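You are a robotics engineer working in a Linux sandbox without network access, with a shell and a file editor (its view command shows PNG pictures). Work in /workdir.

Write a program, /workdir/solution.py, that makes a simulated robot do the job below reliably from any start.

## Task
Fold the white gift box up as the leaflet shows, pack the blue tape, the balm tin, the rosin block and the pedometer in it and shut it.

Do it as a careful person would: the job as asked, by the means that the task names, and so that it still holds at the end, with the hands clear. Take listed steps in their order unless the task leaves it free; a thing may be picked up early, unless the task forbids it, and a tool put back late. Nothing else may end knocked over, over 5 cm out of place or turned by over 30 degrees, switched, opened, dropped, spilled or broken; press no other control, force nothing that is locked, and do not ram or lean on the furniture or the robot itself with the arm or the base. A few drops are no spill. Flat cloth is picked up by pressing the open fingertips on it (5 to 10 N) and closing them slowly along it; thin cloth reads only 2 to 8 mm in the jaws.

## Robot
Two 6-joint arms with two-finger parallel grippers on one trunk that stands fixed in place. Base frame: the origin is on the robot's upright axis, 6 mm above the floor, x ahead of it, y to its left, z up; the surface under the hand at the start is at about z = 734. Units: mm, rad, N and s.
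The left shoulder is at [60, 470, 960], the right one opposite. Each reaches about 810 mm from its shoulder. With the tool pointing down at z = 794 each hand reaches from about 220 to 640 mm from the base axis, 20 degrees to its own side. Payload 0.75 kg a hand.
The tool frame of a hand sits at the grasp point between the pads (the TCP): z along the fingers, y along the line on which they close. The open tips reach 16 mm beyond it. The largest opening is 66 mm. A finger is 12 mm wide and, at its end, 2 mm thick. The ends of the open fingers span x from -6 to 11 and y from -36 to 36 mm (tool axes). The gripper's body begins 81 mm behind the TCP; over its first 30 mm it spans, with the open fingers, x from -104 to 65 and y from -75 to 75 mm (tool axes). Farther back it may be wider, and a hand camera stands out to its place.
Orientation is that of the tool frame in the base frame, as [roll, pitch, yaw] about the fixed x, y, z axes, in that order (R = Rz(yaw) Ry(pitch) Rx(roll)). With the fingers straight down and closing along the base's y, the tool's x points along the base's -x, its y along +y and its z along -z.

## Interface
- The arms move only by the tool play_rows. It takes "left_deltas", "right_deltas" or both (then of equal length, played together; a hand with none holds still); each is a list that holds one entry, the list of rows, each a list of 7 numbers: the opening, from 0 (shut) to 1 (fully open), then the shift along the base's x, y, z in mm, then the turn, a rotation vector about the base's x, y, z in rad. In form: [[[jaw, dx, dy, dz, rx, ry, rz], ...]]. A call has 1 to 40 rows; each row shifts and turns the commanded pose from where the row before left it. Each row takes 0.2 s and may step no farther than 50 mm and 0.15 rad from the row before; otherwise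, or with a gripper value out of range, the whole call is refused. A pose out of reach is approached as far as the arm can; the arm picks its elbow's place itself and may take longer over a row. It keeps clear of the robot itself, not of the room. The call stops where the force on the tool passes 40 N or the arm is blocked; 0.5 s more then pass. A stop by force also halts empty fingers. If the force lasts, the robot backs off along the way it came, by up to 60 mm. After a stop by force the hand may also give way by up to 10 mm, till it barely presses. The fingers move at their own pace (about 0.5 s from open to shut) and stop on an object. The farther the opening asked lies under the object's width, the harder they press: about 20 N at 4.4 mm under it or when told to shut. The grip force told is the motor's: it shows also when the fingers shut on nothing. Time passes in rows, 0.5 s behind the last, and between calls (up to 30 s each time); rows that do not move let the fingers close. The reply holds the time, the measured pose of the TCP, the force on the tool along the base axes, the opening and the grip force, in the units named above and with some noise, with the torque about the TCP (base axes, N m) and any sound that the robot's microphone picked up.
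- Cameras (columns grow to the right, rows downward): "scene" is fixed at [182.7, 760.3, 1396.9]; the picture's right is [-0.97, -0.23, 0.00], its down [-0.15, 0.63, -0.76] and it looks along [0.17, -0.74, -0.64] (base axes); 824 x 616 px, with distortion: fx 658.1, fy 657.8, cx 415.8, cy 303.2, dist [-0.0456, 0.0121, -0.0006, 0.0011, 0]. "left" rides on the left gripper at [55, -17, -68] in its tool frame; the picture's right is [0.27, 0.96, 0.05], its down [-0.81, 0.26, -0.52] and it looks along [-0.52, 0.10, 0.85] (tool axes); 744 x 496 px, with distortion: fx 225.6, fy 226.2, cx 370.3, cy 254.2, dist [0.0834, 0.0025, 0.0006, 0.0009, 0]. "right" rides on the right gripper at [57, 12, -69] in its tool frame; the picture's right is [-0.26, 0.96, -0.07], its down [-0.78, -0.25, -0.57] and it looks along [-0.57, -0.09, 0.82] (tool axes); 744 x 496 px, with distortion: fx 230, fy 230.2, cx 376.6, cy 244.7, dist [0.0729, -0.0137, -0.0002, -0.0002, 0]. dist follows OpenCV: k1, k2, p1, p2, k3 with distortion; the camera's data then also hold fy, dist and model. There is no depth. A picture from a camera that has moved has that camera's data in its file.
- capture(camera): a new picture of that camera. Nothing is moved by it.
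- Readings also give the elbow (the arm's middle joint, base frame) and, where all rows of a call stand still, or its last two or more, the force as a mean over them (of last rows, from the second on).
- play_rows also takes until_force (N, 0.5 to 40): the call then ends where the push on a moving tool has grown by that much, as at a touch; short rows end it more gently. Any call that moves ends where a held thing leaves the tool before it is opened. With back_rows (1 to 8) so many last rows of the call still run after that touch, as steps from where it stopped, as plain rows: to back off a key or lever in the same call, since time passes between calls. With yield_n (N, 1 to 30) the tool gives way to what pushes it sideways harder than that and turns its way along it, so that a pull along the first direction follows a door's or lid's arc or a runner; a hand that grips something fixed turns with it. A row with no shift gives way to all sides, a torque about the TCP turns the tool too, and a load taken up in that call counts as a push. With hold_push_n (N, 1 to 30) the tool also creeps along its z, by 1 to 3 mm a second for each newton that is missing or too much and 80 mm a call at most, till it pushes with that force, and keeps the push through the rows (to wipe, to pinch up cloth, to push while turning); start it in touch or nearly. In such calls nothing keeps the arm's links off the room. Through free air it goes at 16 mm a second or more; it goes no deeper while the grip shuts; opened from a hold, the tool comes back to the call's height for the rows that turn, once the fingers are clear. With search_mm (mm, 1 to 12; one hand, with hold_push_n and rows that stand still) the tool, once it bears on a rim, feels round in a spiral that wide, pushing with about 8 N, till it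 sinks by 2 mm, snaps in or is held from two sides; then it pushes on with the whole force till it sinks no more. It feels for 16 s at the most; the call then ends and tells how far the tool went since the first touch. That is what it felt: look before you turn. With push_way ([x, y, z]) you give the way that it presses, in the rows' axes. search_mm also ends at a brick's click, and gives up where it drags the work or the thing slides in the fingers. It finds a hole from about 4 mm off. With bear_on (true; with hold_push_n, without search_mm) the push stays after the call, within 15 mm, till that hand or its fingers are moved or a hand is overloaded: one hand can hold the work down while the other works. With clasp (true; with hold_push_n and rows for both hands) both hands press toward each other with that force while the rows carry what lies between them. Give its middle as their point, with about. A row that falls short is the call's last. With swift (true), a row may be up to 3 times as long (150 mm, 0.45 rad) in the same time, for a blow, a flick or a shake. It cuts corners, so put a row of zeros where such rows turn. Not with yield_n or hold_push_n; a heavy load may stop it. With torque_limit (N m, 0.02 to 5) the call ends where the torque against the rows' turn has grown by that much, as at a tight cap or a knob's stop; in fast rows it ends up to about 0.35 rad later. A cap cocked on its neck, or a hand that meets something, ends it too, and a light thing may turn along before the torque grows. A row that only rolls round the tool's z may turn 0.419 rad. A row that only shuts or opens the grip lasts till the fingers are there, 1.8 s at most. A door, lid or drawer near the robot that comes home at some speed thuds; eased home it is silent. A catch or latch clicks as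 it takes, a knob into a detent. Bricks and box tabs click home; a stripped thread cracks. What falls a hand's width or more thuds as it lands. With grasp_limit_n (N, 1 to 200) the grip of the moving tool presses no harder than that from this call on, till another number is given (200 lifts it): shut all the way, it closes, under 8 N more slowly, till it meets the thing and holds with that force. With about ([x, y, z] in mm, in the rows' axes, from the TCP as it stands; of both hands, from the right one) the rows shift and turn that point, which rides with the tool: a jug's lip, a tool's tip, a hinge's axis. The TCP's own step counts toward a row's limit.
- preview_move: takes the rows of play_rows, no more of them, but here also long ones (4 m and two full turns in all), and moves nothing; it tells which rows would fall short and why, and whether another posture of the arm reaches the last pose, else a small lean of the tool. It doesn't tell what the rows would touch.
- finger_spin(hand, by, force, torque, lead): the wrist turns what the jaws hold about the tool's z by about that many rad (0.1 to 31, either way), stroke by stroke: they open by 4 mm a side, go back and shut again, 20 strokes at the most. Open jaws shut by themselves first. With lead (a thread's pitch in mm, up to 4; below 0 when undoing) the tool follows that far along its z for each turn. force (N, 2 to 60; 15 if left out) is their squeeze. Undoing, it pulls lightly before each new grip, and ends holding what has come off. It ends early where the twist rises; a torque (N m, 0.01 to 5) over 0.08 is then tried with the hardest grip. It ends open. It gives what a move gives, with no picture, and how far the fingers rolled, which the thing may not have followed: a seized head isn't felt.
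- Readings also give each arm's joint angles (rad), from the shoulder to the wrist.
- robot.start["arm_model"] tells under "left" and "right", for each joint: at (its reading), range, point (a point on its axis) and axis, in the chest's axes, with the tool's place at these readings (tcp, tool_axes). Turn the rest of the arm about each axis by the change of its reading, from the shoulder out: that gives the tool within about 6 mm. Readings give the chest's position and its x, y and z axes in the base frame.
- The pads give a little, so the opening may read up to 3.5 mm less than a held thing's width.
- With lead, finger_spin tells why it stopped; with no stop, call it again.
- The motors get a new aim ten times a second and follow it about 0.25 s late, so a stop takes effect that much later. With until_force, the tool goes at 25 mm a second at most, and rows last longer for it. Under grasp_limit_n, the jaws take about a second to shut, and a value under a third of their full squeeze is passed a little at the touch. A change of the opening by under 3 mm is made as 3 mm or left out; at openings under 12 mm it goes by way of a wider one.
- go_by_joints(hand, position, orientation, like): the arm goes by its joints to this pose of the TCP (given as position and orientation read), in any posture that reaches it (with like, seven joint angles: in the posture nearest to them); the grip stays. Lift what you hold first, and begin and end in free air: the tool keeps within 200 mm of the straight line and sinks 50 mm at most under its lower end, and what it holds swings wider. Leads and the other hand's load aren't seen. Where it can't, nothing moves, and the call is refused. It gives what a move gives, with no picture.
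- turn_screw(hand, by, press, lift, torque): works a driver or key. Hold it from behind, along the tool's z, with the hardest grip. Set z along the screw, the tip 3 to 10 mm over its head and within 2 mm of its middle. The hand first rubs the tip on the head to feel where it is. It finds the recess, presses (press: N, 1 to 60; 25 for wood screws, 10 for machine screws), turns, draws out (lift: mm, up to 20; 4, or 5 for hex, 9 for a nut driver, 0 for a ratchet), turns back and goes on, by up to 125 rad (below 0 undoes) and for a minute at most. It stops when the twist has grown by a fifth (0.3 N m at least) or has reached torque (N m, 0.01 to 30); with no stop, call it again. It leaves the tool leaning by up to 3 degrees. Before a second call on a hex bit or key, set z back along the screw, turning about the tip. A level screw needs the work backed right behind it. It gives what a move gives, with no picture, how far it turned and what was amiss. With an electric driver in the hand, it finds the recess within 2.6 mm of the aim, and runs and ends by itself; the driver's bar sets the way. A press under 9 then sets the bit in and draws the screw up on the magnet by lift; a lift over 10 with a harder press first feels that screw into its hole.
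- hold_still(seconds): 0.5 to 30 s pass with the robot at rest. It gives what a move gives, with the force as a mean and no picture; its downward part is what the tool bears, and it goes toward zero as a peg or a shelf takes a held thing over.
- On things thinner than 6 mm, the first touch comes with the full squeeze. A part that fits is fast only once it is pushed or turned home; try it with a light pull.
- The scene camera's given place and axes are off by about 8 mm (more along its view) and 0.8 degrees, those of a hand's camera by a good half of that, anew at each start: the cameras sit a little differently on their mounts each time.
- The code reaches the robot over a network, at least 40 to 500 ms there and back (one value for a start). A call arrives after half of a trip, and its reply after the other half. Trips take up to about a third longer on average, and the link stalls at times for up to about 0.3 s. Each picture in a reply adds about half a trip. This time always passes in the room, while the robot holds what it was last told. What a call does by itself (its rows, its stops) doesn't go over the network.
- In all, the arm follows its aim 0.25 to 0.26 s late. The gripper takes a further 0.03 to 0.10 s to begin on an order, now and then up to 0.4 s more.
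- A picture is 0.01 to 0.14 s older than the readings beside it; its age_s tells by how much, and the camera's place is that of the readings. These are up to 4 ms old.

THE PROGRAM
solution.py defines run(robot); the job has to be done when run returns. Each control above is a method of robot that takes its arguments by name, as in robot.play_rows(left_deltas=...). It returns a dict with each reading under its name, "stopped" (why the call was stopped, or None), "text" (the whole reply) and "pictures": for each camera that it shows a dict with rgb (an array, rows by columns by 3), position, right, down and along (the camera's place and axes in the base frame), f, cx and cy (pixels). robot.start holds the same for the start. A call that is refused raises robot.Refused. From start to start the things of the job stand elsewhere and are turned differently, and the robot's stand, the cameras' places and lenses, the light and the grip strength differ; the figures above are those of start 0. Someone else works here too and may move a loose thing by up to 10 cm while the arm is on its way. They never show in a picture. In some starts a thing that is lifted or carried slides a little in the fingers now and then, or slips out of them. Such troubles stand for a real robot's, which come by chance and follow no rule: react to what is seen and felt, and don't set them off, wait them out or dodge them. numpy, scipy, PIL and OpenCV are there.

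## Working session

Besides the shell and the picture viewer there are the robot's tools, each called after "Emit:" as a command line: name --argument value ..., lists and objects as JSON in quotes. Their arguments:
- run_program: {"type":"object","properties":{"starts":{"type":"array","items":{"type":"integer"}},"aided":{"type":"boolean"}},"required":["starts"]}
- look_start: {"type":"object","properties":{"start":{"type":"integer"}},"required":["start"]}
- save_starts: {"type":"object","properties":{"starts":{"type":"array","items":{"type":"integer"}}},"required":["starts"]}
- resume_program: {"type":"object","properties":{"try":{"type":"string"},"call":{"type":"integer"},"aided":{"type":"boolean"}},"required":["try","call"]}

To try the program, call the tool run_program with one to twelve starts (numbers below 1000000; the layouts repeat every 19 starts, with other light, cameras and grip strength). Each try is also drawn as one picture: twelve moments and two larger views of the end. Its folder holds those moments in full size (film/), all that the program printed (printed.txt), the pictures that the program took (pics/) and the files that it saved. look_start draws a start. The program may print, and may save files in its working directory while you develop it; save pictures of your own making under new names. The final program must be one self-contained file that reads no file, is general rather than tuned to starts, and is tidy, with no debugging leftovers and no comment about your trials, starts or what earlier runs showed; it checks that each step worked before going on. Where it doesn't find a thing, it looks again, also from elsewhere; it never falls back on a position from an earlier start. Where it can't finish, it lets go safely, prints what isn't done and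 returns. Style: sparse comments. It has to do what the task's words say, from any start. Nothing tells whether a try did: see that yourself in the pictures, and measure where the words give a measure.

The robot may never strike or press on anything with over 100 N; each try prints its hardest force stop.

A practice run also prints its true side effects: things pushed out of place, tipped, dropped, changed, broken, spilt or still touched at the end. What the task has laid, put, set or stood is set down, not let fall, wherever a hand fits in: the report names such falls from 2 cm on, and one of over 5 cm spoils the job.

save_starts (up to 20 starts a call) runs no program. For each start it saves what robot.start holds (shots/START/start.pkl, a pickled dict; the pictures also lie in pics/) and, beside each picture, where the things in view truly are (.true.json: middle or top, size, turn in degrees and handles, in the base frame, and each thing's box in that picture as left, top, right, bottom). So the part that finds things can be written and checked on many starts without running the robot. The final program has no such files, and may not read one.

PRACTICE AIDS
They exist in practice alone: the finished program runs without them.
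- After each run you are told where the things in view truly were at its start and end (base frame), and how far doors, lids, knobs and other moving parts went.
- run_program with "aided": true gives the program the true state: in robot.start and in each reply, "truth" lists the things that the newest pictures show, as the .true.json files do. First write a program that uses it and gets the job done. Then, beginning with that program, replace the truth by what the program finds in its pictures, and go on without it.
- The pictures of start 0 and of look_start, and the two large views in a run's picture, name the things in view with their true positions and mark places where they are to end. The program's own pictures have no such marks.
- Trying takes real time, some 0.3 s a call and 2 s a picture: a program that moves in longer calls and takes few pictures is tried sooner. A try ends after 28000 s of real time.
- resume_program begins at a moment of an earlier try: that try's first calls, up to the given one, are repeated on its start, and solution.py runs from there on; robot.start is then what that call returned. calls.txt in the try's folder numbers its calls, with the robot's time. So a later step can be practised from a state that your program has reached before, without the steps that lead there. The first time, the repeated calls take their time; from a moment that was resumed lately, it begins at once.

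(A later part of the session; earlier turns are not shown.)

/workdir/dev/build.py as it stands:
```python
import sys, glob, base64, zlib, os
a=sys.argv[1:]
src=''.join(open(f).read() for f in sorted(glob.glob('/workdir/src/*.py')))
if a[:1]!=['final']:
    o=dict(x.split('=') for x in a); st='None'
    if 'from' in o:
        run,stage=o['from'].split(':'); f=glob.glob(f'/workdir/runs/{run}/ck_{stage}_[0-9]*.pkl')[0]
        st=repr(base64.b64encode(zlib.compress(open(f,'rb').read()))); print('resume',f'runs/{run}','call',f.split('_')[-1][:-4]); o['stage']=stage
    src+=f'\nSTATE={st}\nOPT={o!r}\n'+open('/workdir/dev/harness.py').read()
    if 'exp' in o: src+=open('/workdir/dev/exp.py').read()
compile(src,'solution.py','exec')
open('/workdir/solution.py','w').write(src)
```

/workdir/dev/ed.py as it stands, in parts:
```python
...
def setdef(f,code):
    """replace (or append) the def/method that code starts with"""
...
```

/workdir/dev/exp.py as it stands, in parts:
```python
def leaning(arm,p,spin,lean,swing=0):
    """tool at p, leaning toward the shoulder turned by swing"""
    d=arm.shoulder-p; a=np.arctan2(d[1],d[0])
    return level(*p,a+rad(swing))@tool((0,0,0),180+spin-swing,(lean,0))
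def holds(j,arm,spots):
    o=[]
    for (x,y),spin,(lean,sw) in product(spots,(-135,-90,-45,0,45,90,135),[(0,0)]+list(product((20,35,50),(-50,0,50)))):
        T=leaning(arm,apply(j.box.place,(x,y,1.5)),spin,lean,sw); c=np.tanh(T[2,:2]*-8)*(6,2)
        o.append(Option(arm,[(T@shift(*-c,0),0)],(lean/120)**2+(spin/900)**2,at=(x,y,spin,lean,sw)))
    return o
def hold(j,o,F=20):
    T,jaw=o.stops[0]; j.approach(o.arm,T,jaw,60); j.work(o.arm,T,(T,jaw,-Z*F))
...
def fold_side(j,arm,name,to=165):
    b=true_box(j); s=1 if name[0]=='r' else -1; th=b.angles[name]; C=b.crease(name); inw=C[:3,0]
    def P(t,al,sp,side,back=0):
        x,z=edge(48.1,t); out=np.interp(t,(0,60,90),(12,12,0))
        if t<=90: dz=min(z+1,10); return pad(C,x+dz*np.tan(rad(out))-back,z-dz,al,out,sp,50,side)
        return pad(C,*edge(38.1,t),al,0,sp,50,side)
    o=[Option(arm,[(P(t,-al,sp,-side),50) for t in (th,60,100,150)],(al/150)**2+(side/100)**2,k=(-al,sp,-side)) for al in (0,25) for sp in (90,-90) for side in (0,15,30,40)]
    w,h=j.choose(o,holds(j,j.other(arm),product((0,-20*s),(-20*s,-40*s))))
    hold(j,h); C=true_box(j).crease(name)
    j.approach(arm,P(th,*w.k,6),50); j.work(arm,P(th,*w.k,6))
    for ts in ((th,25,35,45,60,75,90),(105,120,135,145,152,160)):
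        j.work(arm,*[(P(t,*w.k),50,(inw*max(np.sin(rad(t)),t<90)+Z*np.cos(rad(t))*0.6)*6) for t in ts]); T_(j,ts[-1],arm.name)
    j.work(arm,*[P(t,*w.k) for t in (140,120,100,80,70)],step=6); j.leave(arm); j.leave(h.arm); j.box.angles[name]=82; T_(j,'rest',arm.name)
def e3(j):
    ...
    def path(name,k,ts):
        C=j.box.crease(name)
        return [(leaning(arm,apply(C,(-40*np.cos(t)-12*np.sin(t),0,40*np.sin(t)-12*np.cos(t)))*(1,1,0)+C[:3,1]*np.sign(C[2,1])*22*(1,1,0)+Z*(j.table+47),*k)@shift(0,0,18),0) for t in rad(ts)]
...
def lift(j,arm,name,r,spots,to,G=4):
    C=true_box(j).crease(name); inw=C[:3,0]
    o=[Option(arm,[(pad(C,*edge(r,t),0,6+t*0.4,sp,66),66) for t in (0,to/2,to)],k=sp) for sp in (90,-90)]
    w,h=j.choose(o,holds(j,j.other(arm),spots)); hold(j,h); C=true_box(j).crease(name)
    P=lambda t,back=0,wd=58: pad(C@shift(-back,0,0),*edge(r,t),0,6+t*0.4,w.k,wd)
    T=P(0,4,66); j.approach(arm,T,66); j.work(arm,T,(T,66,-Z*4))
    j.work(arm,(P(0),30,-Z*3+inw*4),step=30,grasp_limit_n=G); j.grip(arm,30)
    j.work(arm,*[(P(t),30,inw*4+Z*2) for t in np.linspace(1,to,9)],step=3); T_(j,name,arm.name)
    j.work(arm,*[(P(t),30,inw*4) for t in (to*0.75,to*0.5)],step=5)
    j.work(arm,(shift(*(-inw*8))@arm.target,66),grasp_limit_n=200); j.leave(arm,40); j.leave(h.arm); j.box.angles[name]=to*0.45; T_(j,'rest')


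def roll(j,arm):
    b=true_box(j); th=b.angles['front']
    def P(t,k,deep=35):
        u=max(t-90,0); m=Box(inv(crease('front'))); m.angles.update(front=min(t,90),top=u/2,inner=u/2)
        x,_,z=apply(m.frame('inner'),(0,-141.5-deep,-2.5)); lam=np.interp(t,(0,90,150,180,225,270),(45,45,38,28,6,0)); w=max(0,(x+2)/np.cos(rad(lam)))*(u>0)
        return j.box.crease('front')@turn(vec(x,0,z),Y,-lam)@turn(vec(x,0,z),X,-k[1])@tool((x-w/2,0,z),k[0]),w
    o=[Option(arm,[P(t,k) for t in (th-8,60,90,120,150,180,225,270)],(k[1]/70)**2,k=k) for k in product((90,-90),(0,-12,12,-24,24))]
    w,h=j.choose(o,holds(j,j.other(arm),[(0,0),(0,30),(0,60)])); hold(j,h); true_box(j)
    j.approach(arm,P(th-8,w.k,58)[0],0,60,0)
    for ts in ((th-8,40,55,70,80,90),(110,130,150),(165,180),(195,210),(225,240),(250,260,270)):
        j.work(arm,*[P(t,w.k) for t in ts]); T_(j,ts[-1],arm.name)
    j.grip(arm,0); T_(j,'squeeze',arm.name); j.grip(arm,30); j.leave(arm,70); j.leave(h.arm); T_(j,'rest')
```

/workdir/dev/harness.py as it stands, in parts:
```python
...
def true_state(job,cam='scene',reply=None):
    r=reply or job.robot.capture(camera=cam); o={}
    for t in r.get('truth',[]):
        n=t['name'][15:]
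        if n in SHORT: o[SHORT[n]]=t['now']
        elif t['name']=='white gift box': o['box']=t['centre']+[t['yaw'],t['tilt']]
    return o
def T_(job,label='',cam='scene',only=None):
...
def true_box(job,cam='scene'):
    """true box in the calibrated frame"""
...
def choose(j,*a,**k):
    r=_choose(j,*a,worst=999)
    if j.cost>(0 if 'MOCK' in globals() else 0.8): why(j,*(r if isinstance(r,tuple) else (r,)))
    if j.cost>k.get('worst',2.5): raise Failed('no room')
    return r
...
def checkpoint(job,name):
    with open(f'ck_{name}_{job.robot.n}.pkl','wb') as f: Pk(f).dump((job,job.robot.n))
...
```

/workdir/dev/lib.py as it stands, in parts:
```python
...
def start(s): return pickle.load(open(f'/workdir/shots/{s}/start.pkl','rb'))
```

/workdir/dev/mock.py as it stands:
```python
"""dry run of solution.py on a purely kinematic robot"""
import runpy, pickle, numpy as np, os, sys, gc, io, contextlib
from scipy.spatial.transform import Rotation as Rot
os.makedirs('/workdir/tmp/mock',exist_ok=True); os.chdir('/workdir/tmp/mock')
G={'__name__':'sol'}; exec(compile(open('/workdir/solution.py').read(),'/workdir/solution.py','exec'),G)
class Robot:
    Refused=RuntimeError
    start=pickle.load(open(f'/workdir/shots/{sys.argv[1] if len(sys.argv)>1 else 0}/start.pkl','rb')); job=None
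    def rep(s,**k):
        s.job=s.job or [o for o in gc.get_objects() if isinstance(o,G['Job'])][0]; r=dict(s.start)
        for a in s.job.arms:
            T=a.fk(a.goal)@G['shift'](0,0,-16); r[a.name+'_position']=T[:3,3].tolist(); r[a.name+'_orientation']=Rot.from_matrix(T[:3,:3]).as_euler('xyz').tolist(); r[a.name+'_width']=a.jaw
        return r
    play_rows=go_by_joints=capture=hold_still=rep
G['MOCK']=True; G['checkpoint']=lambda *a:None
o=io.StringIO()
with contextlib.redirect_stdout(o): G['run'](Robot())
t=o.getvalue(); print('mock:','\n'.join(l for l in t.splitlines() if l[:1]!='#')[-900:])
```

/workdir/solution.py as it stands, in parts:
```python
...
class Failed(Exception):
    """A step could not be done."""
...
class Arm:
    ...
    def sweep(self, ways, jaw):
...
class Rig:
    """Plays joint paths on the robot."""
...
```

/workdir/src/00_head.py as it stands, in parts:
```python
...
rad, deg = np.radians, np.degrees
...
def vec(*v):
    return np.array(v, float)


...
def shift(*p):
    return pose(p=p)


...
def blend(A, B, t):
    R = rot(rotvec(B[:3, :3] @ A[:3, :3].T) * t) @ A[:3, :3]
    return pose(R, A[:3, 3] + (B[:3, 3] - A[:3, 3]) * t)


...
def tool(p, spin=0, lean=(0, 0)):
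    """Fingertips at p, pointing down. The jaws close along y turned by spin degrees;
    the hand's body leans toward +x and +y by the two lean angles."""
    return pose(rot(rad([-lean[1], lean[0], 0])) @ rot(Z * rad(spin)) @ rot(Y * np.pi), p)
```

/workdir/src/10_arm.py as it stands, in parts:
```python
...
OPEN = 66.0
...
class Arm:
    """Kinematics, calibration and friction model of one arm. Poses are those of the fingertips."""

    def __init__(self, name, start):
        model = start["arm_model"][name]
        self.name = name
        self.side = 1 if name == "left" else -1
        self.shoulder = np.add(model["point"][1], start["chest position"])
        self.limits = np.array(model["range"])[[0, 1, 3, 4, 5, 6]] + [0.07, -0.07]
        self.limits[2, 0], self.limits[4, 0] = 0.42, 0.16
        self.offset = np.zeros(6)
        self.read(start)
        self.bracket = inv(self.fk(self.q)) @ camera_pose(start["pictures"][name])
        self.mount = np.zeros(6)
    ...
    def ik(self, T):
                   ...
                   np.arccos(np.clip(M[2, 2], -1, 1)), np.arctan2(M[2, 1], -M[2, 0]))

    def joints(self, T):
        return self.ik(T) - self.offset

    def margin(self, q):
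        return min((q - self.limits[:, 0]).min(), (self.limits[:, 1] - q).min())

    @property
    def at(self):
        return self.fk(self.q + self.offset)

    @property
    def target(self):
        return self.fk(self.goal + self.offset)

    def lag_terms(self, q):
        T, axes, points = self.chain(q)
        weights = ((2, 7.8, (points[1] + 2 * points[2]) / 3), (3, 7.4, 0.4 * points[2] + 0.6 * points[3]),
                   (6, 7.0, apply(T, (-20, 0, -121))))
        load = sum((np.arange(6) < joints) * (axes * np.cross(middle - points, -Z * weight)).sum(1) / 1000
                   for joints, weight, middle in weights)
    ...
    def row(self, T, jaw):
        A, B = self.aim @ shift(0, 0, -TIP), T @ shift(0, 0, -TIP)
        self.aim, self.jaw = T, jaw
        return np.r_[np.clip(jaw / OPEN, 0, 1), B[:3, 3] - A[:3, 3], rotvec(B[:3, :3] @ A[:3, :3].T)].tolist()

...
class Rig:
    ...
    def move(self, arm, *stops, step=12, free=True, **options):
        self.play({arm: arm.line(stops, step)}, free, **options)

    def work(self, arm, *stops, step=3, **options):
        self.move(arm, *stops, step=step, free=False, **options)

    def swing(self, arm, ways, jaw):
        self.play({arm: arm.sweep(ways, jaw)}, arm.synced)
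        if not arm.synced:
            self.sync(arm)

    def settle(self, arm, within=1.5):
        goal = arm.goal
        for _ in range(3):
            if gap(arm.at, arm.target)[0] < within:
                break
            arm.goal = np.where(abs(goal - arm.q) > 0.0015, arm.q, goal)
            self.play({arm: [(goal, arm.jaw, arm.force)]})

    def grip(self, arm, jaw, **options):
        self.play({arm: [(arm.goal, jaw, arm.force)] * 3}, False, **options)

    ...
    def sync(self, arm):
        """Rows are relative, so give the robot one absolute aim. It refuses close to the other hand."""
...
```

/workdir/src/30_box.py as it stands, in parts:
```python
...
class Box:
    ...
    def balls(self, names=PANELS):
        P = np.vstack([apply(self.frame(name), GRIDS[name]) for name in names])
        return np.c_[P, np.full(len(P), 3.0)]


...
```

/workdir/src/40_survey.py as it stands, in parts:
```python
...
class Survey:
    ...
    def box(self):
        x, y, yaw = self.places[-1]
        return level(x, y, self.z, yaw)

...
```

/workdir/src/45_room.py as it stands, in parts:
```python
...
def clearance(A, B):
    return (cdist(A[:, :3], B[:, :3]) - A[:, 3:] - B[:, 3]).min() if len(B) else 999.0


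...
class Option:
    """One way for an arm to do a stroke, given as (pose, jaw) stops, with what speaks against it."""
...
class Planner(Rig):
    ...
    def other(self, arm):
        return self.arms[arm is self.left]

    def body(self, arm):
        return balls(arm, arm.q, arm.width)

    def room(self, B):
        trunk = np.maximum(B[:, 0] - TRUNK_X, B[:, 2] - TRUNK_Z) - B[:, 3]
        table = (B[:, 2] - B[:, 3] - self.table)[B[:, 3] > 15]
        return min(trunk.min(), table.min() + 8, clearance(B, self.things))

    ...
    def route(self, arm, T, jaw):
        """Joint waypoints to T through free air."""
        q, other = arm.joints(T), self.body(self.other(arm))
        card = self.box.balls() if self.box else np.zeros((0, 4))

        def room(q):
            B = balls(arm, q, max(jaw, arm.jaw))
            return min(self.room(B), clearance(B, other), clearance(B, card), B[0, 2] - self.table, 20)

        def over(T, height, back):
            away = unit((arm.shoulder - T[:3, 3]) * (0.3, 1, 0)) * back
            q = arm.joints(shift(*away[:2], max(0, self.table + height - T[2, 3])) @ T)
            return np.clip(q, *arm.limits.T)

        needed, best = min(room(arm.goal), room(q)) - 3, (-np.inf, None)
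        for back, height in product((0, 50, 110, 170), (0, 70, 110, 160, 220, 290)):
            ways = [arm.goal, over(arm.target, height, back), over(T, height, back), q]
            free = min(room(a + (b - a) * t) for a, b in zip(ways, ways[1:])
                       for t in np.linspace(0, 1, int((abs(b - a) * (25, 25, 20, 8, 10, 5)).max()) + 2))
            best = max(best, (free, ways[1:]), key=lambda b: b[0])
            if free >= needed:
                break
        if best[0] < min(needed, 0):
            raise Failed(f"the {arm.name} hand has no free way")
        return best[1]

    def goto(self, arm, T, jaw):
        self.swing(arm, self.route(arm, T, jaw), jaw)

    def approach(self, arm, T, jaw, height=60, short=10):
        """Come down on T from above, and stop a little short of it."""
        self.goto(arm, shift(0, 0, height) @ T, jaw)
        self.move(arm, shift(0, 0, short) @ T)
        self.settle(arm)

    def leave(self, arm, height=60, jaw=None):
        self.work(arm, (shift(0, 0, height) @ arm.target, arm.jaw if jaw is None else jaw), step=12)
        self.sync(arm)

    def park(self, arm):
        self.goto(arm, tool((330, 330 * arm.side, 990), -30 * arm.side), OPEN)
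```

```bash
cd /workdir; grep "stopped in row" runs/030_start0/calls.txt | cut -c1-600 | tail -2; dev/p <<'EOF'
setdef('dev/exp.py','''
def ears(j,arm,names,to=145):
    b=true_box(j)
    for name in names:
        s=1 if name[0]=='r' else -1; f=-1 if 'front' in name else 1
        def P(t,k):
            e=rad(t); r=48; x,y=s*(82.5+1.5*np.cos(e)-r*np.sin(e)),f*(83+r*np.cos(e)+7*np.sin(e))
            return j.box.place@tool((x,y,11),k[0],(s*k[2],f*k[1]))@shift(0,18*s*np.sign(k[0]),0),36
        o=[Option(arm,[P(t,k) for t in (-20,30,90,to)],((k[1]-25)/50)**2,k=k) for k in product((90,-90),(25,35,45),(4,))]
        w,h=j.choose(o,holds(j,j.other(arm),[(0,0),(0,-f*40)])); hold(j,h,18); true_box(j)
        j.approach(arm,P(j.box.angles[name]-18,w.k)[0],36,55,0)
        for ts in ((-10,0,15),(30,45),(60,75,90),(105,120,135,to)):
            j.work(arm,*[P(t,w.k) for t in ts],step=4); T_(j,ts[-1],arm.name)
        j.robot.hold_still(seconds=5)
        j.work(arm,*[P(t,w.k) for t in (120,95,70,60)],step=8); j.leave(arm); j.leave(h.arm); j.box.angles[name]=80; T_(j,'rest')
''')
sub('dev/exp.py',"    j.work(arm,*[P(t,*w.k) for t in (140","    j.robot.hold_still(seconds=10); T_(j,'dwell',arm.name)\n    j.work(arm,*[P(t,*w.k) for t in (140","((th,25,35,45,60,75,90),(105,120,135,145,152,160))","((th,25,35,45,60,75,90,105,120,135,145,152,160),)")
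sub('dev/harness.py','l[:150]','l[:400]')
EOF
python3 dev/build.py exp=e3 from=030_start0:side1 && python3 dev/mock.py
```

```text
resume runs/030_start0 call 164
mock: cost 0.14 | l j1 0.22 q3 0.4 room 72 (-25, 90, -15) | r j1 0.17 q3 0.8 room 40 (-20, -40, 45, 35, -50) | apart 25
cost 0.14 | r j1 0.11 q3 0.8 room 50 (90, 35, 4) | l j1 0.46 q3 0.0 room 89 (0, 40, 45, 0, 0) | apart 24
cost 0.55 | r j1 0.05 q3 1.3 room 42 (-90, 0) | l j4 0.41 q3 0.6 room 73 (0, 60, 0, 20, -50) | apart 31
```

Emit:
resume_program --try "runs/030_start0" --call 164 --aided true

```text
start 0: the program ran to its end; ended at 623 s after 100 calls; force stops 1, the hardest at 40 N; side effects: lifter box is still touched; picture: runs/031_start0/film.png
truly, at the start (base frame, mm): white gift box middle [390.0, 57.0, 735.0], turned -14.0 degrees; blue tape middle [272.0, -260.0, 748.0], turned 16.0 degrees; white gift box inside top [391.0, 58.0, 737.0], turned -14.0 degrees; balm tin middle [288.0, -204.0, 748.0], turned -5.0 degrees; rosin block middle [359.0, -218.0, 748.0], turned 115.0 degrees; pedometer middle [374.0, -292.0, 747.0], turned 23.0 degrees; white gift box left front ear middle [261.0, -28.0, 735.0], turned to -0.0 degrees (shut 90.0, open 0.0); white gift box front wall middle [364.0, -51.0, 735.0], turned to -0.0 degrees (shut 90.0, open 0.0); white gift box left side middle [288.0, 81.0, 735.0], turned to 0.0 degrees (shut 90.0, open 0.0); white gift box wall top middle [358.0, -78.0, 735.0], turned to -0.0 degrees (shut 90.0, open 0.0); white gift box inner wall middle [352.0, -104.0, 735.0], turned to 0.0 degrees (shut 90.0, open 0.0); gift goods tray middle [313.0, -247.0, 739.0], turned -92.0 degrees; white gift box right front ear middle [467.0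, -77.0, 735.0], turned to -0.0 degrees (shut 90.0, open 0.0); white gift box left back ear middle [314.0, 188.0, 735.0], turned to 0.0 degrees (shut 90.0, open 0.0); white gift box right side middle [493.0, 32.0, 735.0], turned to 0.0 degrees (shut 90.0, open 0.0); white gift box back wall middle [416.0, 164.0, 735.0], turned to -0.0 degrees (shut 90.0, open 0.0)
truly, at the end (base frame, mm): white gift box middle [374.0, 100.0, 735.0], turned 8.0 degrees; blue tape middle [272.0, -260.0, 748.0], turned 16.0 degrees; white gift box inside top [374.0, 102.0, 737.0], turned 8.0 degrees; balm tin middle [288.0, -204.0, 748.0], turned -5.0 degrees; rosin block middle [359.0, -218.0, 748.0], turned 115.0 degrees; pedometer middle [374.0, -292.0, 747.0], turned 23.0 degrees; white gift box inner wall middle [396.0, -64.0, 735.0], turned to 0.1 degrees (shut 90.0, open 0.0); white gift box back wall middle [359.0, 210.0, 735.0], turned to 0.0 degrees (shut 90.0, open 0.0); white gift box wall top middle [393.0, -37.0, 735.0], turned to -0.1 degrees (shut 90.0, open 0.0); white gift box front wall middle [389.0, -10.0, 735.0], turned to 0.0 degrees (shut 90.0, open 0.0); white gift box right side middle [461.0, 112.0, 759.0], turned to 76.4 degrees (shut 90.0, open 0.0); white gift box right back ear middle [452.0, 221.0, 757.0], turned to -13.2 degrees (shut 90.0, open 0.0); white gift box left back ear middle [266.0, 196.0, 756.0], turned to -10.2 degrees (shut 90.0, open 0.0); white gift box left side middle [285.0, 88.0, 758.0], turned to 69.0 degrees (shut 90.0, open 0.0); white gift box right front ear middle [444.0, 24.0, 765.0], turned to 86.5 degrees (shut 90.0, open 0.0); white gift box left front ear middle [323.0, 7.0, 768.0], turned to 85.2 degrees (shut 90.0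, open 0.0)
truly, parts that move: white gift box left front ear turns from 90 (shut) to 0 (open) degrees: -0 at the start, -23.9 to 144.8 on the way, 85.2 at the end; white gift box front wall turns from 90 (shut) to 0 (open) degrees: -0 at the start, -0 to 0.6 on the way, 0 at the end; white gift box left side turns from 90 (shut) to 0 (open) degrees: 0 at the start, 0 to 145.3 on the way, 69 at the end; white gift box wall top turns from 90 (shut) to 0 (open) degrees: -0 at the start, -0.1 to -0 on the way, -0.1 at the end; white gift box inner wall turns from 90 (shut) to 0 (open) degrees: 0 at the start, 0 to 0.1 on the way, 0.1 at the end; white gift box right front ear turns from 90 (shut) to 0 (open) degrees: -0 at the start, -27.9 to 147.1 on the way, 86.5 at the end; white gift box left back ear turns from 90 (shut) to 0 (open) degrees: 0 at the start, -23.9 to 0.6 on the way, -10.2 at the end; white gift box right side turns from 90 (shut) to 0 (open) degrees: 0 at the start, 0 to 146.5 on the way, 76.4 at the end
#177 160: Rs=143 Ls=79 Rb=-18 Lf=-10 Rf=-18 Lb=-10 B(382,102,735,8,0) l(28,27,23.0)e(6,2,9)w51g2F(-2,-8,-15)18
#179 dwell: Rs=146 Ls=79 Rb=-28 Lf=-10 Rf=-28 Lb=-10 B(382,102,735,8,0) l(28,27,23.0)e(6,2,9)w51g1F(-2,-8,-15)18
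#185 rest: Ls=79 Rs=87 Lf=-10 Rb=-13 Rf=-13 Lb=-10 B(379,95,735,7,0) l(74,26,99.2)e(0,-0,-0)w50g0F(0,-0,-0)8
#199 15: Lf=14 Ls=78 Rs=87 Lb=-10 Rb=-13 Rf=-13 B(379,95,735,8,0) r(-55,-131,10.6)e(-2,0,-2)w36g0F(-0,-2,2)15
#201 45: Lf=41 Ls=78 Rs=87 Lb=-10 Rb=-13 Rf=-13 B(379,95,735,8,0) r(-33,-122,10.9)e(-1,-0,-1)w36g0F(0,1,1)16
#203 90: Lf=82 Ls=77 Rs=87 Rf=-13 Lb=-10 Rb=-13 B(379,95,735,8,0) r(-16,-91,11.7)e(0,-1,-1)w36g0F(-1,3,-0)17
#205 145: Lf=145 Ls=70 Rs=87 Rb=-13 Lb=-10 Rf=-13 B(379,95,735,8,0) r(-34,-47,13.3)e(2,1,1)w36g0F(-1,3,-1)9
#212 rest: Lf=85 Rs=87 Ls=69 Rb=-13 Lb=-10 Rf=-13 B(379,96,735,8,0) l(-0,41,60.4)e(0,0,0)w0g16F(0,0,0)9 r(-22,-114,73.4)e(0,0,0)w36g0F(0,0,0)9
#221 15: Rf=13 Rs=87 Ls=69 Rb=-13 Lb=-10 Lf=85 B(378,96,735,8,0) r(55,-132,10.5)e(2,-1,-2)w36g0F(-0,-1,1)23
#223 45: Rf=39 Rs=87 Ls=69 Lf=85 Rb=-13 Lb=-10 B(378,96,735,8,0) r(34,-124,11.1)e(2,-2,-1)w36g0F(-1,0,0)21
#225 90: Rf=82 Lf=85 Rs=87 Ls=69 Rb=-13 Lb=-10 B(378,96,735,8,0) r(17,-92,10.8)e(0,-1,-1)w36g0F(-1,2,1)18
#227 145: Rf=147 Rs=77 Ls=69 Lf=85 Rb=-13 Lb=-10 B(378,96,735,8,0) r(37,-48,11.6)e(1,-0,-1)w36g0F(0,1,-0)25
#234 rest: Rf=86 Rs=76 Lf=85 Ls=69 Rb=-13 Lb=-10 B(378,97,735,8,0) l(1,40,61.9)e(0,0,0)w0g16F(0,0,0)7 r(26,-114,72.0)e(0,0,0)w36g0F(0,0,0)11
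#247 front: Ls=69 Rs=76 Rf=86 Lf=85 Lb=-10 Rb=-13 B(377,97,735,8,0) r(2,-122,93.4)e(2,5,5)w32g0F(0,1,0)13
#254 rest: Rs=76 Ls=69 Rf=86 Lf=85 Rb=-13 Lb=-10 B(375,100,735,8,0) l(-1,29,62.6)e(0,0,0)w0g16F(0,0,0)7 r(2,-160,89.0)e(0,0,1)w66g0F(-0,0,-1)8
   [ 264 stopped in row 7 (right hand): the force on the tool passed its limit at 40 N (the readings are from after the stop); the commanded pose is now the measured one ]
File "e3:929 > <lambda>:927 > roll:986 > approach:690 > move:277 > play:271 Failed('a move was cut short (stopped in row 7 (right hand): the force on the to
```

```bash
cd /workdir
dev/p <<'EOF'
setdef('dev/exp.py','''
def e4(j):
    L,R=j.arms; arm=L; name='left back ear'; s=-1; f=1; true_box(j)
    def P(t,k):
        e=rad(t); r=45; x,y=s*(82.5+1.5*np.cos(e)-r*np.sin(e)),f*(83+r*np.cos(e)+7*np.sin(e))
        return j.box.place@tool((x,y,11),k[0],(s*k[2],f*k[1]))@shift(0,18*s*np.sign(k[0]),0),36
    o=[Option(arm,[P(t,k) for t in (-20,30,90,110)],((k[1]-25)/50)**2,k=k) for k in product((90,-90),(25,35,45),(4,))]
    s=1; name='right back ear'
    o=[Option(arm,[P(t,k) for t in (-20,30,90,110)],((k[1]-25)/50)**2,k=k) for k in product((90,-90),(25,35,45),(4,))]
    w,h=j.choose(o,holds(j,R,[(0,0),(0,-f*40)])); hold(j,h,18); true_box(j)
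    j.approach(arm,P(j.box.angles[name]-18,w.k)[0],36,55,0); j.work(arm,*[P(t,w.k) for t in (-10,10,30)],step=4)
    for d in (0,1,4):
        j.work(arm,*[P(t,w.k) for t in (50,70,90,105)],step=6)
        for _ in range(d): j.robot.hold_still(seconds=30)
        a=true_state(j,'left').get('Rb'); j.work(arm,*[P(t,w.k) for t in (90,70,50,30)],step=8); b=true_state(j,'left').get('Rb'); j.robot.hold_still(seconds=20); o=true_state(j,'left'); print(d*30,a,b,o.get('Rb'),o.get('Rs'))
    j.leave(arm); j.leave(R)
    lift(j,R,'front',100.7,[(0,0),(0,30)],50); checkpoint(j,'front')
''')
sub('dev/exp.py',"T=P(0,4,66); j.approach(arm,T,66); j.work(arm,T,(T,66,-Z*4))","T=P(0,5,66); j.approach(arm,T,66); j.work(arm,T,(T,66,-Z*5)); T_(j,'land',arm.name)","inw*4),step=30,grasp_limit_n=G); j.grip(arm,30)","inw*4),step=30,grasp_limit_n=G); j.grip(arm,30); T_(j,'pre',arm.name); j.work(arm,(P(4),30,inw*4+Z),step=2); T_(j,'4',arm.name)","np.linspace(1,to,9)","np.linspace(6,to,9)","to,G=4","to,G=5")
EOF
python3 dev/build.py exp=e4 from=031_start0:ears1 && python3 dev/mock.py
```

```text
resume runs/031_start0 call 234
mock: cost 0.03 | l j4 0.39 q3 0.8 room 77 (90, 25, 4) | r j1 0.20 q3 0.0 room 66 (0, -40, 0, 20, 0) | apart 31
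0 None None None None
30 None None None None
120 None None None None
```

Emit:
resume_program --try "runs/031_start0" --call 234 --aided true

```text
start 0: the program ran to its end; ended at 556 s after 2 calls; force stops 0; side effects: none; picture: runs/032_start0/film.png
truly, at the start (base frame, mm): white gift box middle [390.0, 57.0, 735.0], turned -14.0 degrees; blue tape middle [272.0, -260.0, 748.0], turned 16.0 degrees; white gift box inside top [391.0, 58.0, 737.0], turned -14.0 degrees; balm tin middle [288.0, -204.0, 748.0], turned -5.0 degrees; rosin block middle [359.0, -218.0, 748.0], turned 115.0 degrees; pedometer middle [374.0, -292.0, 747.0], turned 23.0 degrees; white gift box left front ear middle [261.0, -28.0, 735.0], turned to -0.0 degrees (shut 90.0, open 0.0); white gift box front wall middle [364.0, -51.0, 735.0], turned to -0.0 degrees (shut 90.0, open 0.0); white gift box left side middle [288.0, 81.0, 735.0], turned to 0.0 degrees (shut 90.0, open 0.0); white gift box wall top middle [358.0, -78.0, 735.0], turned to -0.0 degrees (shut 90.0, open 0.0); white gift box inner wall middle [352.0, -104.0, 735.0], turned to 0.0 degrees (shut 90.0, open 0.0); gift goods tray middle [313.0, -247.0, 739.0], turned -92.0 degrees; white gift box right front ear middle [467.0, -77.0, 735.0], turned to -0.0 degrees (shut 90.0, open 0.0); white gift box left back ear middle [314.0, 188.0, 735.0], turned to 0.0 degrees (shut 90.0, open 0.0); white gift box right side middle [493.0, 32.0, 735.0], turned to 0.0 degrees (shut 90.0, open 0.0); white gift box back wall middle [416.0, 164.0, 735.0], turned to -0.0 degrees (shut 90.0, open 0.0)
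truly, at the end (base frame, mm): white gift box middle [378.0, 97.0, 735.0], turned 8.0 degrees; blue tape middle [272.0, -260.0, 748.0], turned 16.0 degrees; white gift box inside top [377.0, 98.0, 737.0], turned 8.0 degrees; balm tin middle [288.0, -204.0, 748.0], turned -5.0 degrees; rosin block middle [359.0, -218.0, 748.0], turned 115.0 degrees; pedometer middle [374.0, -292.0, 747.0], turned 23.0 degrees; white gift box right front ear middle [447.0, 20.0, 765.0], turned to 86.5 degrees (shut 90.0, open 0.0); white gift box left front ear middle [327.0, 3.0, 768.0], turned to 85.3 degrees (shut 90.0, open 0.0); white gift box front wall middle [392.0, -13.0, 735.0], turned to 0.1 degrees (shut 90.0, open 0.0); white gift box wall top middle [396.0, -40.0, 735.0], turned to -0.1 degrees (shut 90.0, open 0.0); white gift box back wall middle [363.0, 206.0, 735.0], turned to 0.0 degrees (shut 90.0, open 0.0); white gift box right side middle [464.0, 108.0, 759.0], turned to 76.4 degrees (shut 90.0, open 0.0); white gift box left side middle [288.0, 85.0, 758.0], turned to 69.0 degrees (shut 90.0, open 0.0); white gift box inner wall middle [400.0, -67.0, 735.0], turned to 0.1 degrees (shut 90.0, open 0.0); white gift box right back ear middle [455.0, 217.0, 757.0], turned to -13.2 degrees (shut 90.0, open 0.0); white gift box left back ear middle [269.0, 193.0, 756.0], turned to -10.2 degrees (shut 90.0, open 0.0)
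truly, parts that move: white gift box left front ear turns from 90 (shut) to 0 (open) degrees: -0 at the start, -10.2 to 144.8 on the way, 85.3 at the end; white gift box front wall turns from 90 (shut) to 0 (open) degrees: -0 at the start, -0 to 0.2 on the way, 0.1 at the end; white gift box left side turns from 90 (shut) to 0 (open) degrees: 0 at the start, 0 to 79.3 on the way, 69 at the end; white gift box wall top turns from 90 (shut) to 0 (open) degrees: -0 at the start, -0.1 to -0 on the way, -0.1 at the end; white gift box inner wall turns from 90 (shut) to 0 (open) degrees: 0 at the start, 0 to 0.1 on the way, 0.1 at the end; white gift box right front ear turns from 90 (shut) to 0 (open) degrees: -0 at the start, -27.9 to 147.1 on the way, 86.5 at the end; white gift box left back ear turns from 90 (shut) to 0 (open) degrees: 0 at the start, -10.2 to 0 on the way, -10.2 at the end; white gift box right side turns from 90 (shut) to 0 (open) degrees: 0 at the start, 0 to 146.5 on the way, 76.4 at the end
   [ 236 right hand out of reach, approached as far as the arm can: row 10 (row 10: the arm would meet the other arm; short by 7.0 mm and 0.052 rad) ]
File "e4:1000 > hold:893 > approach:689 > goto:685 > swing:283 > play:271 Failed('a move was cut short (out of reach)')
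```

```bash
cd /workdir; dev/p <<'EOF'
setdef('dev/exp.py','''
def previews(j):
    L,R=j.arms; rng=np.random.default_rng(0); D=[]
    j.park(R)
    for p,k,jaw in (((340,40,860),(0,0,0),66),((330,20,850),(60,45,-50),0),((360,30,870),(-90,20,0),66)):
        j.goto(L,leaning(L,vec(*p),*k),jaw)
        for i in range(70):
            q=vec(*p)+rng.uniform((-90,-60,-90),(90,60,100))
            if i>55: q=rng.uniform((120,-250,750),(230,50,800))
            T=leaning(R,q,rng.uniform(-120,120),rng.uniform(0,55),rng.uniform(-80,80)); A=R.aim; rows=[]; Ts=[blend(A,T,t) for t in np.r_[np.arange(1,11)*0.05,0.5+np.arange(1,31)/60]]
            rows=[R.row(t,66) for t in Ts]; R.aim=A
            try: D.append((L.ik(L.aim),L.q,jaw,Ts,j.robot.preview_move(right_deltas=[rows])['text']))
            except Exception as e: print(e)
    pickle.dump(D,open('prev.pkl','wb')); j.park(L)
''')
sub('dev/exp.py',"L,R=j.arms; arm=L; name='left back ear'","previews(j); L,R=j.arms; arm=L; name='left back ear'")
sub('dev/mock.py','play_rows=go','preview_move=play_rows=go')
EOF
python3 dev/build.py exp=e4 from=031_start0:ears1 && python3 dev/mock.py | head -1
```

```text
resume runs/031_start0 call 234
mock: cost 0.03 | l j4 0.39 q3 0.8 room 77 (90, 25, 4) | r j1 0.20 q3 0.0 room 66 (0, -40, 0, 20, 0) | apart 31
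```

Emit:
resume_program --try "runs/031_start0" --call 234 --aided true

```text
start 0: the program ran to its end; ended at 942 s after 254 calls; force stops 0; side effects: none; picture: runs/033_start0/film.png
truly, at the start (base frame, mm): white gift box middle [390.0, 57.0, 735.0], turned -14.0 degrees; blue tape middle [272.0, -260.0, 748.0], turned 16.0 degrees; white gift box inside top [391.0, 58.0, 737.0], turned -14.0 degrees; balm tin middle [288.0, -204.0, 748.0], turned -5.0 degrees; rosin block middle [359.0, -218.0, 748.0], turned 115.0 degrees; pedometer middle [374.0, -292.0, 747.0], turned 23.0 degrees; white gift box left front ear middle [261.0, -28.0, 735.0], turned to -0.0 degrees (shut 90.0, open 0.0); white gift box front wall middle [364.0, -51.0, 735.0], turned to -0.0 degrees (shut 90.0, open 0.0); white gift box left side middle [288.0, 81.0, 735.0], turned to 0.0 degrees (shut 90.0, open 0.0); white gift box wall top middle [358.0, -78.0, 735.0], turned to -0.0 degrees (shut 90.0, open 0.0); white gift box inner wall middle [352.0, -104.0, 735.0], turned to 0.0 degrees (shut 90.0, open 0.0); gift goods tray middle [313.0, -247.0, 739.0], turned -92.0 degrees; white gift box right front ear middle [467.0, -77.0, 735.0], turned to -0.0 degrees (shut 90.0, open 0.0); white gift box left back ear middle [314.0, 188.0, 735.0], turned to 0.0 degrees (shut 90.0, open 0.0); white gift box right side middle [493.0, 32.0, 735.0], turned to 0.0 degrees (shut 90.0, open 0.0); white gift box back wall middle [416.0, 164.0, 735.0], turned to -0.0 degrees (shut 90.0, open 0.0)
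truly, at the end (base frame, mm): white gift box middle [372.0, 86.0, 735.0], turned 7.0 degrees; blue tape middle [272.0, -260.0, 748.0], turned 16.0 degrees; white gift box inside top [372.0, 88.0, 737.0], turned 7.0 degrees; balm tin middle [288.0, -204.0, 748.0], turned -5.0 degrees; rosin block middle [359.0, -218.0, 748.0], turned 115.0 degrees; pedometer middle [374.0, -292.0, 747.0], turned 23.0 degrees; white gift box right back ear middle [419.0, 188.0, 761.0], turned to 63.7 degrees (shut 90.0, open 0.0); white gift box right front ear middle [437.0, 9.0, 761.0], turned to 86.4 degrees (shut 90.0, open 0.0); white gift box back wall middle [358.0, 196.0, 735.0], turned to -0.0 degrees (shut 90.0, open 0.0); white gift box right side middle [455.0, 97.0, 759.0], turned to 85.2 degrees (shut 90.0, open 0.0); white gift box left front ear middle [321.0, -7.0, 768.0], turned to 85.2 degrees (shut 90.0, open 0.0); white gift box front wall middle [387.0, -24.0, 735.0], turned to 0.0 degrees (shut 90.0, open 0.0); white gift box left side middle [283.0, 75.0, 758.0], turned to 69.0 degrees (shut 90.0, open 0.0); white gift box left back ear middle [265.0, 183.0, 756.0], turned to -10.1 degrees (shut 90.0, open 0.0); white gift box wall top middle [390.0, -51.0, 735.0], turned to -0.1 degrees (shut 90.0, open 0.0); white gift box inner wall middle [394.0, -78.0, 735.0], turned to 0.0 degrees (shut 90.0, open 0.0)
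truly, parts that move: white gift box left front ear turns from 90 (shut) to 0 (open) degrees: -0 at the start, -0 to 85.3 on the way, 85.2 at the end; white gift box front wall turns from 90 (shut) to 0 (open) degrees: -0 at the start, -0 to 0.1 on the way, 0 at the end; white gift box left side turns from 90 (shut) to 0 (open) degrees: 0 at the start, 0 to 69 on the way, 69 at the end; white gift box wall top turns from 90 (shut) to 0 (open) degrees: -0 at the start, -0.1 to -0 on the way, -0.1 at the end; white gift box inner wall turns from 90 (shut) to 0 (open) degrees: 0 at the start, 0 to 0.1 on the way, 0 at the end; white gift box right front ear turns from 90 (shut) to 0 (open) degrees: -0 at the start, -0 to 86.5 on the way, 86.4 at the end; white gift box left back ear turns from 90 (shut) to 0 (open) degrees: 0 at the start, -10.2 to 0 on the way, -10.1 at the end; white gift box right side turns from 90 (shut) to 0 (open) degrees: 0 at the start, 0 to 85.3 on the way, 85.2 at the end
0 107.1 56.3 56.3 85.3
30 108.1 63.7 63.7 85.3
120 107.8 63.7 63.7 85.2
   [ 488 left hand out of reach, approached as far as the arm can: row 22 (row 22: the arm would meet the other arm; short by 2.0 mm and 0.052 rad) ]
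File "e4:1007 > lift:969 > hold:893 > approach:689 > goto:685 > swing:283 > play:271 Failed('a move was cut short (out of reach)')
```

```bash
cd /workdir
python3 - <<'EOF'
import pickle,re,collections
D=pickle.load(open('runs/033_start0/prev.pkl','rb'))
print(D[0][4][:700]); print(D[60][4][:500])
c=collections.Counter(re.sub(r'[\d.]+','N',m) for d in D for m in re.findall(r'row \d+: ([^;)]*)',d[4])); print(c)
EOF
```

```text
every row is in reach
right hand would fall short: row 27, 28, 29, 30, 31, 32, 33, 34, 35, 36, 37, 38, 39, 40 (row 27: the arm would meet the robot's body; short by 4.0 mm and 0.017 rad; no clear posture reaches the last pose from here)
Counter({'the arm would meet the other arm': 72, "the arm would meet the robot's body": 40, 'joint N at its end (N is at the shoulder': 3, 'the arm is stretched': 2})
```

```bash
cd /workdir; cat > tmp/fitc.py <<'EOF'
import sys; sys.path.insert(0,'dev'); from lib import *; import re
D=pickle.load(open('runs/033_start0/prev.pkl','rb')); st=start(0); L,R=Arm('left',st),Arm('right',st)
names=['f']*16+['rail']*10+['cam','d405','mnt','m1','m2','wrist']+['fore']*4
hit=[];free=[];body=[];fb=[]
for qa,q,jaw,Ts,text in D:
    m=re.search(r'\(row (\d+): ([^;]*)',text); k=int(m[1])-1 if m else 40; A=balls(L,qa,jaw); Bs=[balls(R,R.ik(T),66) for T in Ts]
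    tr=lambda B:np.maximum(B[:,0]-180,B[:,2]-833)-B[:,3]
    free.append(min(clearance(A,B) for B in Bs[:k])); fb.append(min(tr(B).min() for B in Bs[:k]))
    if m and 'other' in m[2]:
        d=cdist(A[:,:3],Bs[k][:,:3])-A[:,3:]-Bs[k][:,3]; i,j=np.unravel_index(d.argmin(),d.shape); hit.append((round(d.min()),names[i]+'-'+names[j]))
    if m and 'body' in m[2]: d=tr(Bs[k]); body.append((round(d.min()),names[d.argmin()]+('T' if Bs[k][d.argmin(),0]<180 else '')))
f=lambda h:' '.join(f'{a}{b}' for a,b in sorted(h))
print(f(hit)); print(np.sort(free)[:25].round()); print(f(body)); print(np.sort(fb)[:20].round())
EOF
python3 tmp/fitc.py
```

```text
-49d405-d405 -43d405-mnt -40d405-mnt -37d405-m1 -34mnt-mnt -32f-d405 -32f-mnt -31d405-m1 -30d405-m1 -30rail-d405 -29d405-mnt -29rail-d405 -29rail-rail -28d405-rail -28d405-rail -28rail-mnt -28rail-mnt -27d405-f -27wrist-d405 -26f-d405 -26m1-f -26mnt-f -26mnt-f -25f-d405 -25f-d405 -24d405-rail -24mnt-rail -24mnt-rail -24rail-f -23f-rail -23f-rail -23mnt-d405 -23rail-d405 -22f-mnt -22rail-d405 -22wrist-d405 -21f-d405 -21mnt-d405 -20rail-d405 -20rail-d405 -19rail-f -19rail-f -18m1-f -17d405-f -17d405-wrist -17mnt-f -16f-rail -16f-rail -16f-rail -15f-m1 -15f-mnt -13rail-f -13wrist-d405 -13wrist-d405 -12f-rail -11rail-d405 -10d405-rail -10mnt-f -9d405-rail -9rail-mnt -9wrist-rail -8wrist-d405 -7f-mnt -7wrist-d405 -4wrist-rail -2f-m1 0d405-d405 0f-m1 0f-rail 3m2-d405 6m1-d405 8m2-d405
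[-48. -44. -42. -42. -42. -38. -37. -36. -36. -36. -36. -36. -35. -35. -35. -34. -33. -33. -33. -33. -33. -32. -32. -32. -31.]
-18camT -11f -9fT -7f -6f -6f -6f -6f -6f -6f -6f -6f -5f -5f -5f -5f -4f -4f -4f -4f -4f -4f -4fT -3f -3fT -3fT -2f -2f -1fT 0f 0f 1fT 1fT 1fT 2fT 3d405T 3fT 3fT 4fT 7fT
[-14. -13.  -7.  -5.  -4.  -3.  -3.  -3.  -3.  -3.  -3.  -2.  -2.  -2.  -2.  -2.  -1.  -1.  -1.  -1.]
```

```bash
cd /workdir; tail -3 runs/032_start0/calls.txt | cut -c1-200; cp solution.py tmp/keep.py; cp runs/032_start0/solution.py solution.py; cat >> solution.py <<'EOF'
_sw=Rig.swing
def sw(j,arm,ways,jaw):
    o=j.other(arm); names=['f']*16+['rail']*10+['cam','d405','mnt','m1','m2','wrist']+['fore']*4; s=''
    for q,_,_ in arm.sweep(ways,jaw):
        A,B=balls(arm,q-arm.offset,jaw),balls(o,o.q-o.offset,o.width); d=cdist(A[:,:3],B[:,:3])-A[:,3:]-B[:,3]; a,b=np.unravel_index(d.argmin(),d.shape)
        s+=f' {clearance(balls(arm,q,jaw),j.body(o)):.0f}/{d.min():.0f}{names[a]}-{names[b]}'
    print(s,arm.offset*1000,o.offset*1000); raise Failed()
Rig.swing=sw
EOF
python3 dev/mock.py; cp tmp/keep.py solution.py
```

```text
234 551.7 s capture
235 552.3 s capture
236 555.4 s play_rows
mock: cost 0.03 | l j4 0.39 q3 0.8 room 77 (90, 25, 4) | r j1 0.20 q3 0.0 room 66 (0, -40, 0, 20, 0) | apart 31
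 63/61d405-rail 53/51d405-rail 43/42d405-rail 35/34d405-rail 27/26d405-rail 20/20d405-rail 15/15d405-rail 11/12d405-rail 8/8mnt-rail 4/3mnt-rail -1/-3rail-rail -8/-10rail-rail -13/-13rail-rail -15/-14rail-rail [-10.1   1.9   3.1   4.5  53.1 -19.6] [-10.7   3.2   2.4   2.7  -3.3   4. ]
File "e4:1000 > hold:893 > approach:689 > goto:685 > sw:1015 Failed()
```

```bash
cd /workdir; dev/p <<'EOF'
sub('src/45_room.py','''        needed, best = min(room(arm.goal), room(q)) - 3, (-np.inf, None)
''','''        if clearance(balls(arm, q, jaw), other) < 0:
            return None
        needed, best = min(room(arm.goal), room(q)) - 3, (-np.inf, None)
''','''        if best[0] < min(needed, 0):
            raise Failed(f"the {arm.name} hand has no free way")
        return best[1]
''','''        return best[1] if best[0] >= min(needed, 2) else None
''','through free air."""','through free air, or None."""')
setdef('src/45_room.py','''
    def goto(self, arm, T, jaw):
        other = self.other(arm)
        ways = self.route(arm, T, jaw)
        if not other.busy and (not ways or clearance(balls(arm, ways[-1], jaw), self.body(other)) < 25):
            self.swing(other, self.route(other, other.rest, other.jaw) or [other.goal], other.jaw)
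            ways = self.route(arm, T, jaw)
        if not ways:
            raise Failed(f"the {arm.name} hand has no free way")
        self.swing(arm, ways, jaw)

    def approach(self, arm, T, jaw, height=60, short=10):
        """Come down on T from above, and stop a little short of it."""
        self.goto(arm, shift(0, 0, height) @ T, jaw)
        arm.busy = True
        self.move(arm, shift(0, 0, short) @ T)
        self.settle(arm)

    def leave(self, arm, height=60, jaw=None):
        self.work(arm, (shift(0, 0, height) @ arm.target, arm.jaw if jaw is None else jaw), step=12)
        arm.busy = False
        self.sync(arm)

    def park(self, arm):
        self.goto(arm, arm.rest, OPEN)
''')
sub('src/10_arm.py','''fingertips."""

    def __init__(self, name''','''fingertips."""

    busy = False

    def __init__(self, name''','''    @property
    def at(self)''','''    @property
    def rest(self):
        return tool((330, 300 * self.side, 1020), -30 * self.side)

    @property
    def at(self)''')
sub('dev/exp.py',"b=true_box(j); th=b.angles['front']","b=true_box(j); th=b.angles['front']; assert th>12")
EOF
python3 dev/build.py exp=e3 from=031_start0:ears1 && python3 dev/mock.py
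```

```text
resume runs/031_start0 call 234
mock: cost 0.26 | r j1 0.09 q3 1.3 room 42 (-90, 0) | l j4 0.40 q3 0.6 room 73 (0, 60, 0, 20, -50) | apart 29
```

Emit:
resume_program --try "runs/031_start0" --call 234 --aided true

```text
start 0: the program ran to its end; ended at 603 s after 25 calls; force stops 0; side effects: none; picture: runs/034_start0/film.png
truly, at the start (base frame, mm): white gift box middle [390.0, 57.0, 735.0], turned -14.0 degrees; blue tape middle [272.0, -260.0, 748.0], turned 16.0 degrees; white gift box inside top [391.0, 58.0, 737.0], turned -14.0 degrees; balm tin middle [288.0, -204.0, 748.0], turned -5.0 degrees; rosin block middle [359.0, -218.0, 748.0], turned 115.0 degrees; pedometer middle [374.0, -292.0, 747.0], turned 23.0 degrees; white gift box left front ear middle [261.0, -28.0, 735.0], turned to -0.0 degrees (shut 90.0, open 0.0); white gift box front wall middle [364.0, -51.0, 735.0], turned to -0.0 degrees (shut 90.0, open 0.0); white gift box left side middle [288.0, 81.0, 735.0], turned to 0.0 degrees (shut 90.0, open 0.0); white gift box wall top middle [358.0, -78.0, 735.0], turned to -0.0 degrees (shut 90.0, open 0.0); white gift box inner wall middle [352.0, -104.0, 735.0], turned to 0.0 degrees (shut 90.0, open 0.0); gift goods tray middle [313.0, -247.0, 739.0], turned -92.0 degrees; white gift box right front ear middle [467.0, -77.0, 735.0], turned to -0.0 degrees (shut 90.0, open 0.0); white gift box left back ear middle [314.0, 188.0, 735.0], turned to 0.0 degrees (shut 90.0, open 0.0); white gift box right side middle [493.0, 32.0, 735.0], turned to 0.0 degrees (shut 90.0, open 0.0); white gift box back wall middle [416.0, 164.0, 735.0], turned to -0.0 degrees (shut 90.0, open 0.0)
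truly, at the end (base frame, mm): white gift box middle [376.0, 98.0, 735.0], turned 8.0 degrees; blue tape middle [272.0, -260.0, 748.0], turned 16.0 degrees; white gift box inside top [376.0, 100.0, 737.0], turned 8.0 degrees; balm tin middle [288.0, -204.0, 748.0], turned -5.0 degrees; rosin block middle [359.0, -218.0, 748.0], turned 115.0 degrees; pedometer middle [374.0, -292.0, 747.0], turned 23.0 degrees; white gift box inner wall middle [399.0, -66.0, 735.0], turned to 0.1 degrees (shut 90.0, open 0.0); white gift box wall top middle [395.0, -39.0, 735.0], turned to -0.1 degrees (shut 90.0, open 0.0); white gift box left side middle [287.0, 86.0, 758.0], turned to 69.0 degrees (shut 90.0, open 0.0); white gift box right side middle [463.0, 110.0, 759.0], turned to 76.4 degrees (shut 90.0, open 0.0); white gift box back wall middle [361.0, 208.0, 735.0], turned to 0.0 degrees (shut 90.0, open 0.0); white gift box front wall middle [391.0, -12.0, 735.0], turned to 0.0 degrees (shut 90.0, open 0.0); white gift box right front ear middle [446.0, 22.0, 765.0], turned to 86.5 degrees (shut 90.0, open 0.0); white gift box left front ear middle [326.0, 5.0, 768.0], turned to 85.3 degrees (shut 90.0, open 0.0); white gift box left back ear middle [268.0, 194.0, 756.0], turned to -10.2 degrees (shut 90.0, open 0.0); white gift box right back ear middle [454.0, 219.0, 757.0], turned to -13.2 degrees (shut 90.0, open 0.0)
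truly, parts that move: white gift box left front ear turns from 90 (shut) to 0 (open) degrees: -0 at the start, -0 to 85.3 on the way, 85.3 at the end; white gift box front wall turns from 90 (shut) to 0 (open) degrees: -0 at the start, -0 to 0.1 on the way, 0 at the end; white gift box left side turns from 90 (shut) to 0 (open) degrees: 0 at the start, 0 to 69 on the way, 69 at the end; white gift box wall top turns from 90 (shut) to 0 (open) degrees: -0 at the start, -0.1 to -0 on the way, -0.1 at the end; white gift box inner wall turns from 90 (shut) to 0 (open) degrees: 0 at the start, 0 to 0.1 on the way, 0.1 at the end; white gift box right front ear turns from 90 (shut) to 0 (open) degrees: -0 at the start, -0 to 86.5 on the way, 86.5 at the end; white gift box left back ear turns from 90 (shut) to 0 (open) degrees: 0 at the start, -10.2 to 0 on the way, -10.2 at the end; white gift box right side turns from 90 (shut) to 0 (open) degrees: 0 at the start, 0 to 76.4 on the way, 76.4 at the end
#244 land: Ls=69 Rs=76 Lf=85 Rf=86 Lb=-10 Rb=-13 B(378,97,735,8,0) r(-2,-161,1.3)e(-2,-1,-1)w66g0F(1,1,-5)9
#247 pre: Rf=86 Ls=69 Rs=76 Lf=85 Lb=-10 Rb=-13 B(377,97,735,8,0) r(2,-151,6.8)e(2,8,5)w31g0F(1,-0,-5)5
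#249 4: Rf=86 Ls=69 Rs=76 Lf=85 Lb=-10 Rb=-13 B(377,97,735,8,0) r(2,-152,12.3)e(2,6,3)w31g0F(-0,0,1)22
#251 front: Ls=69 Rs=76 Rf=86 Lf=85 Lb=-10 Rb=-13 B(377,97,735,8,0) r(2,-122,93.6)e(2,4,5)w31g0F(-1,1,1)20
#258 rest: Ls=69 Rs=76 Rf=86 Lf=85 Lb=-10 Rb=-13 B(376,98,735,8,0) l(-1,29,62.4)e(0,0,0)w0g15F(0,0,0)8 r(2,-160,88.4)e(0,-0,0)w66g0F(0,0,-0)8
File "e3:945 > <lambda>:943 > roll:995 AssertionError()
```

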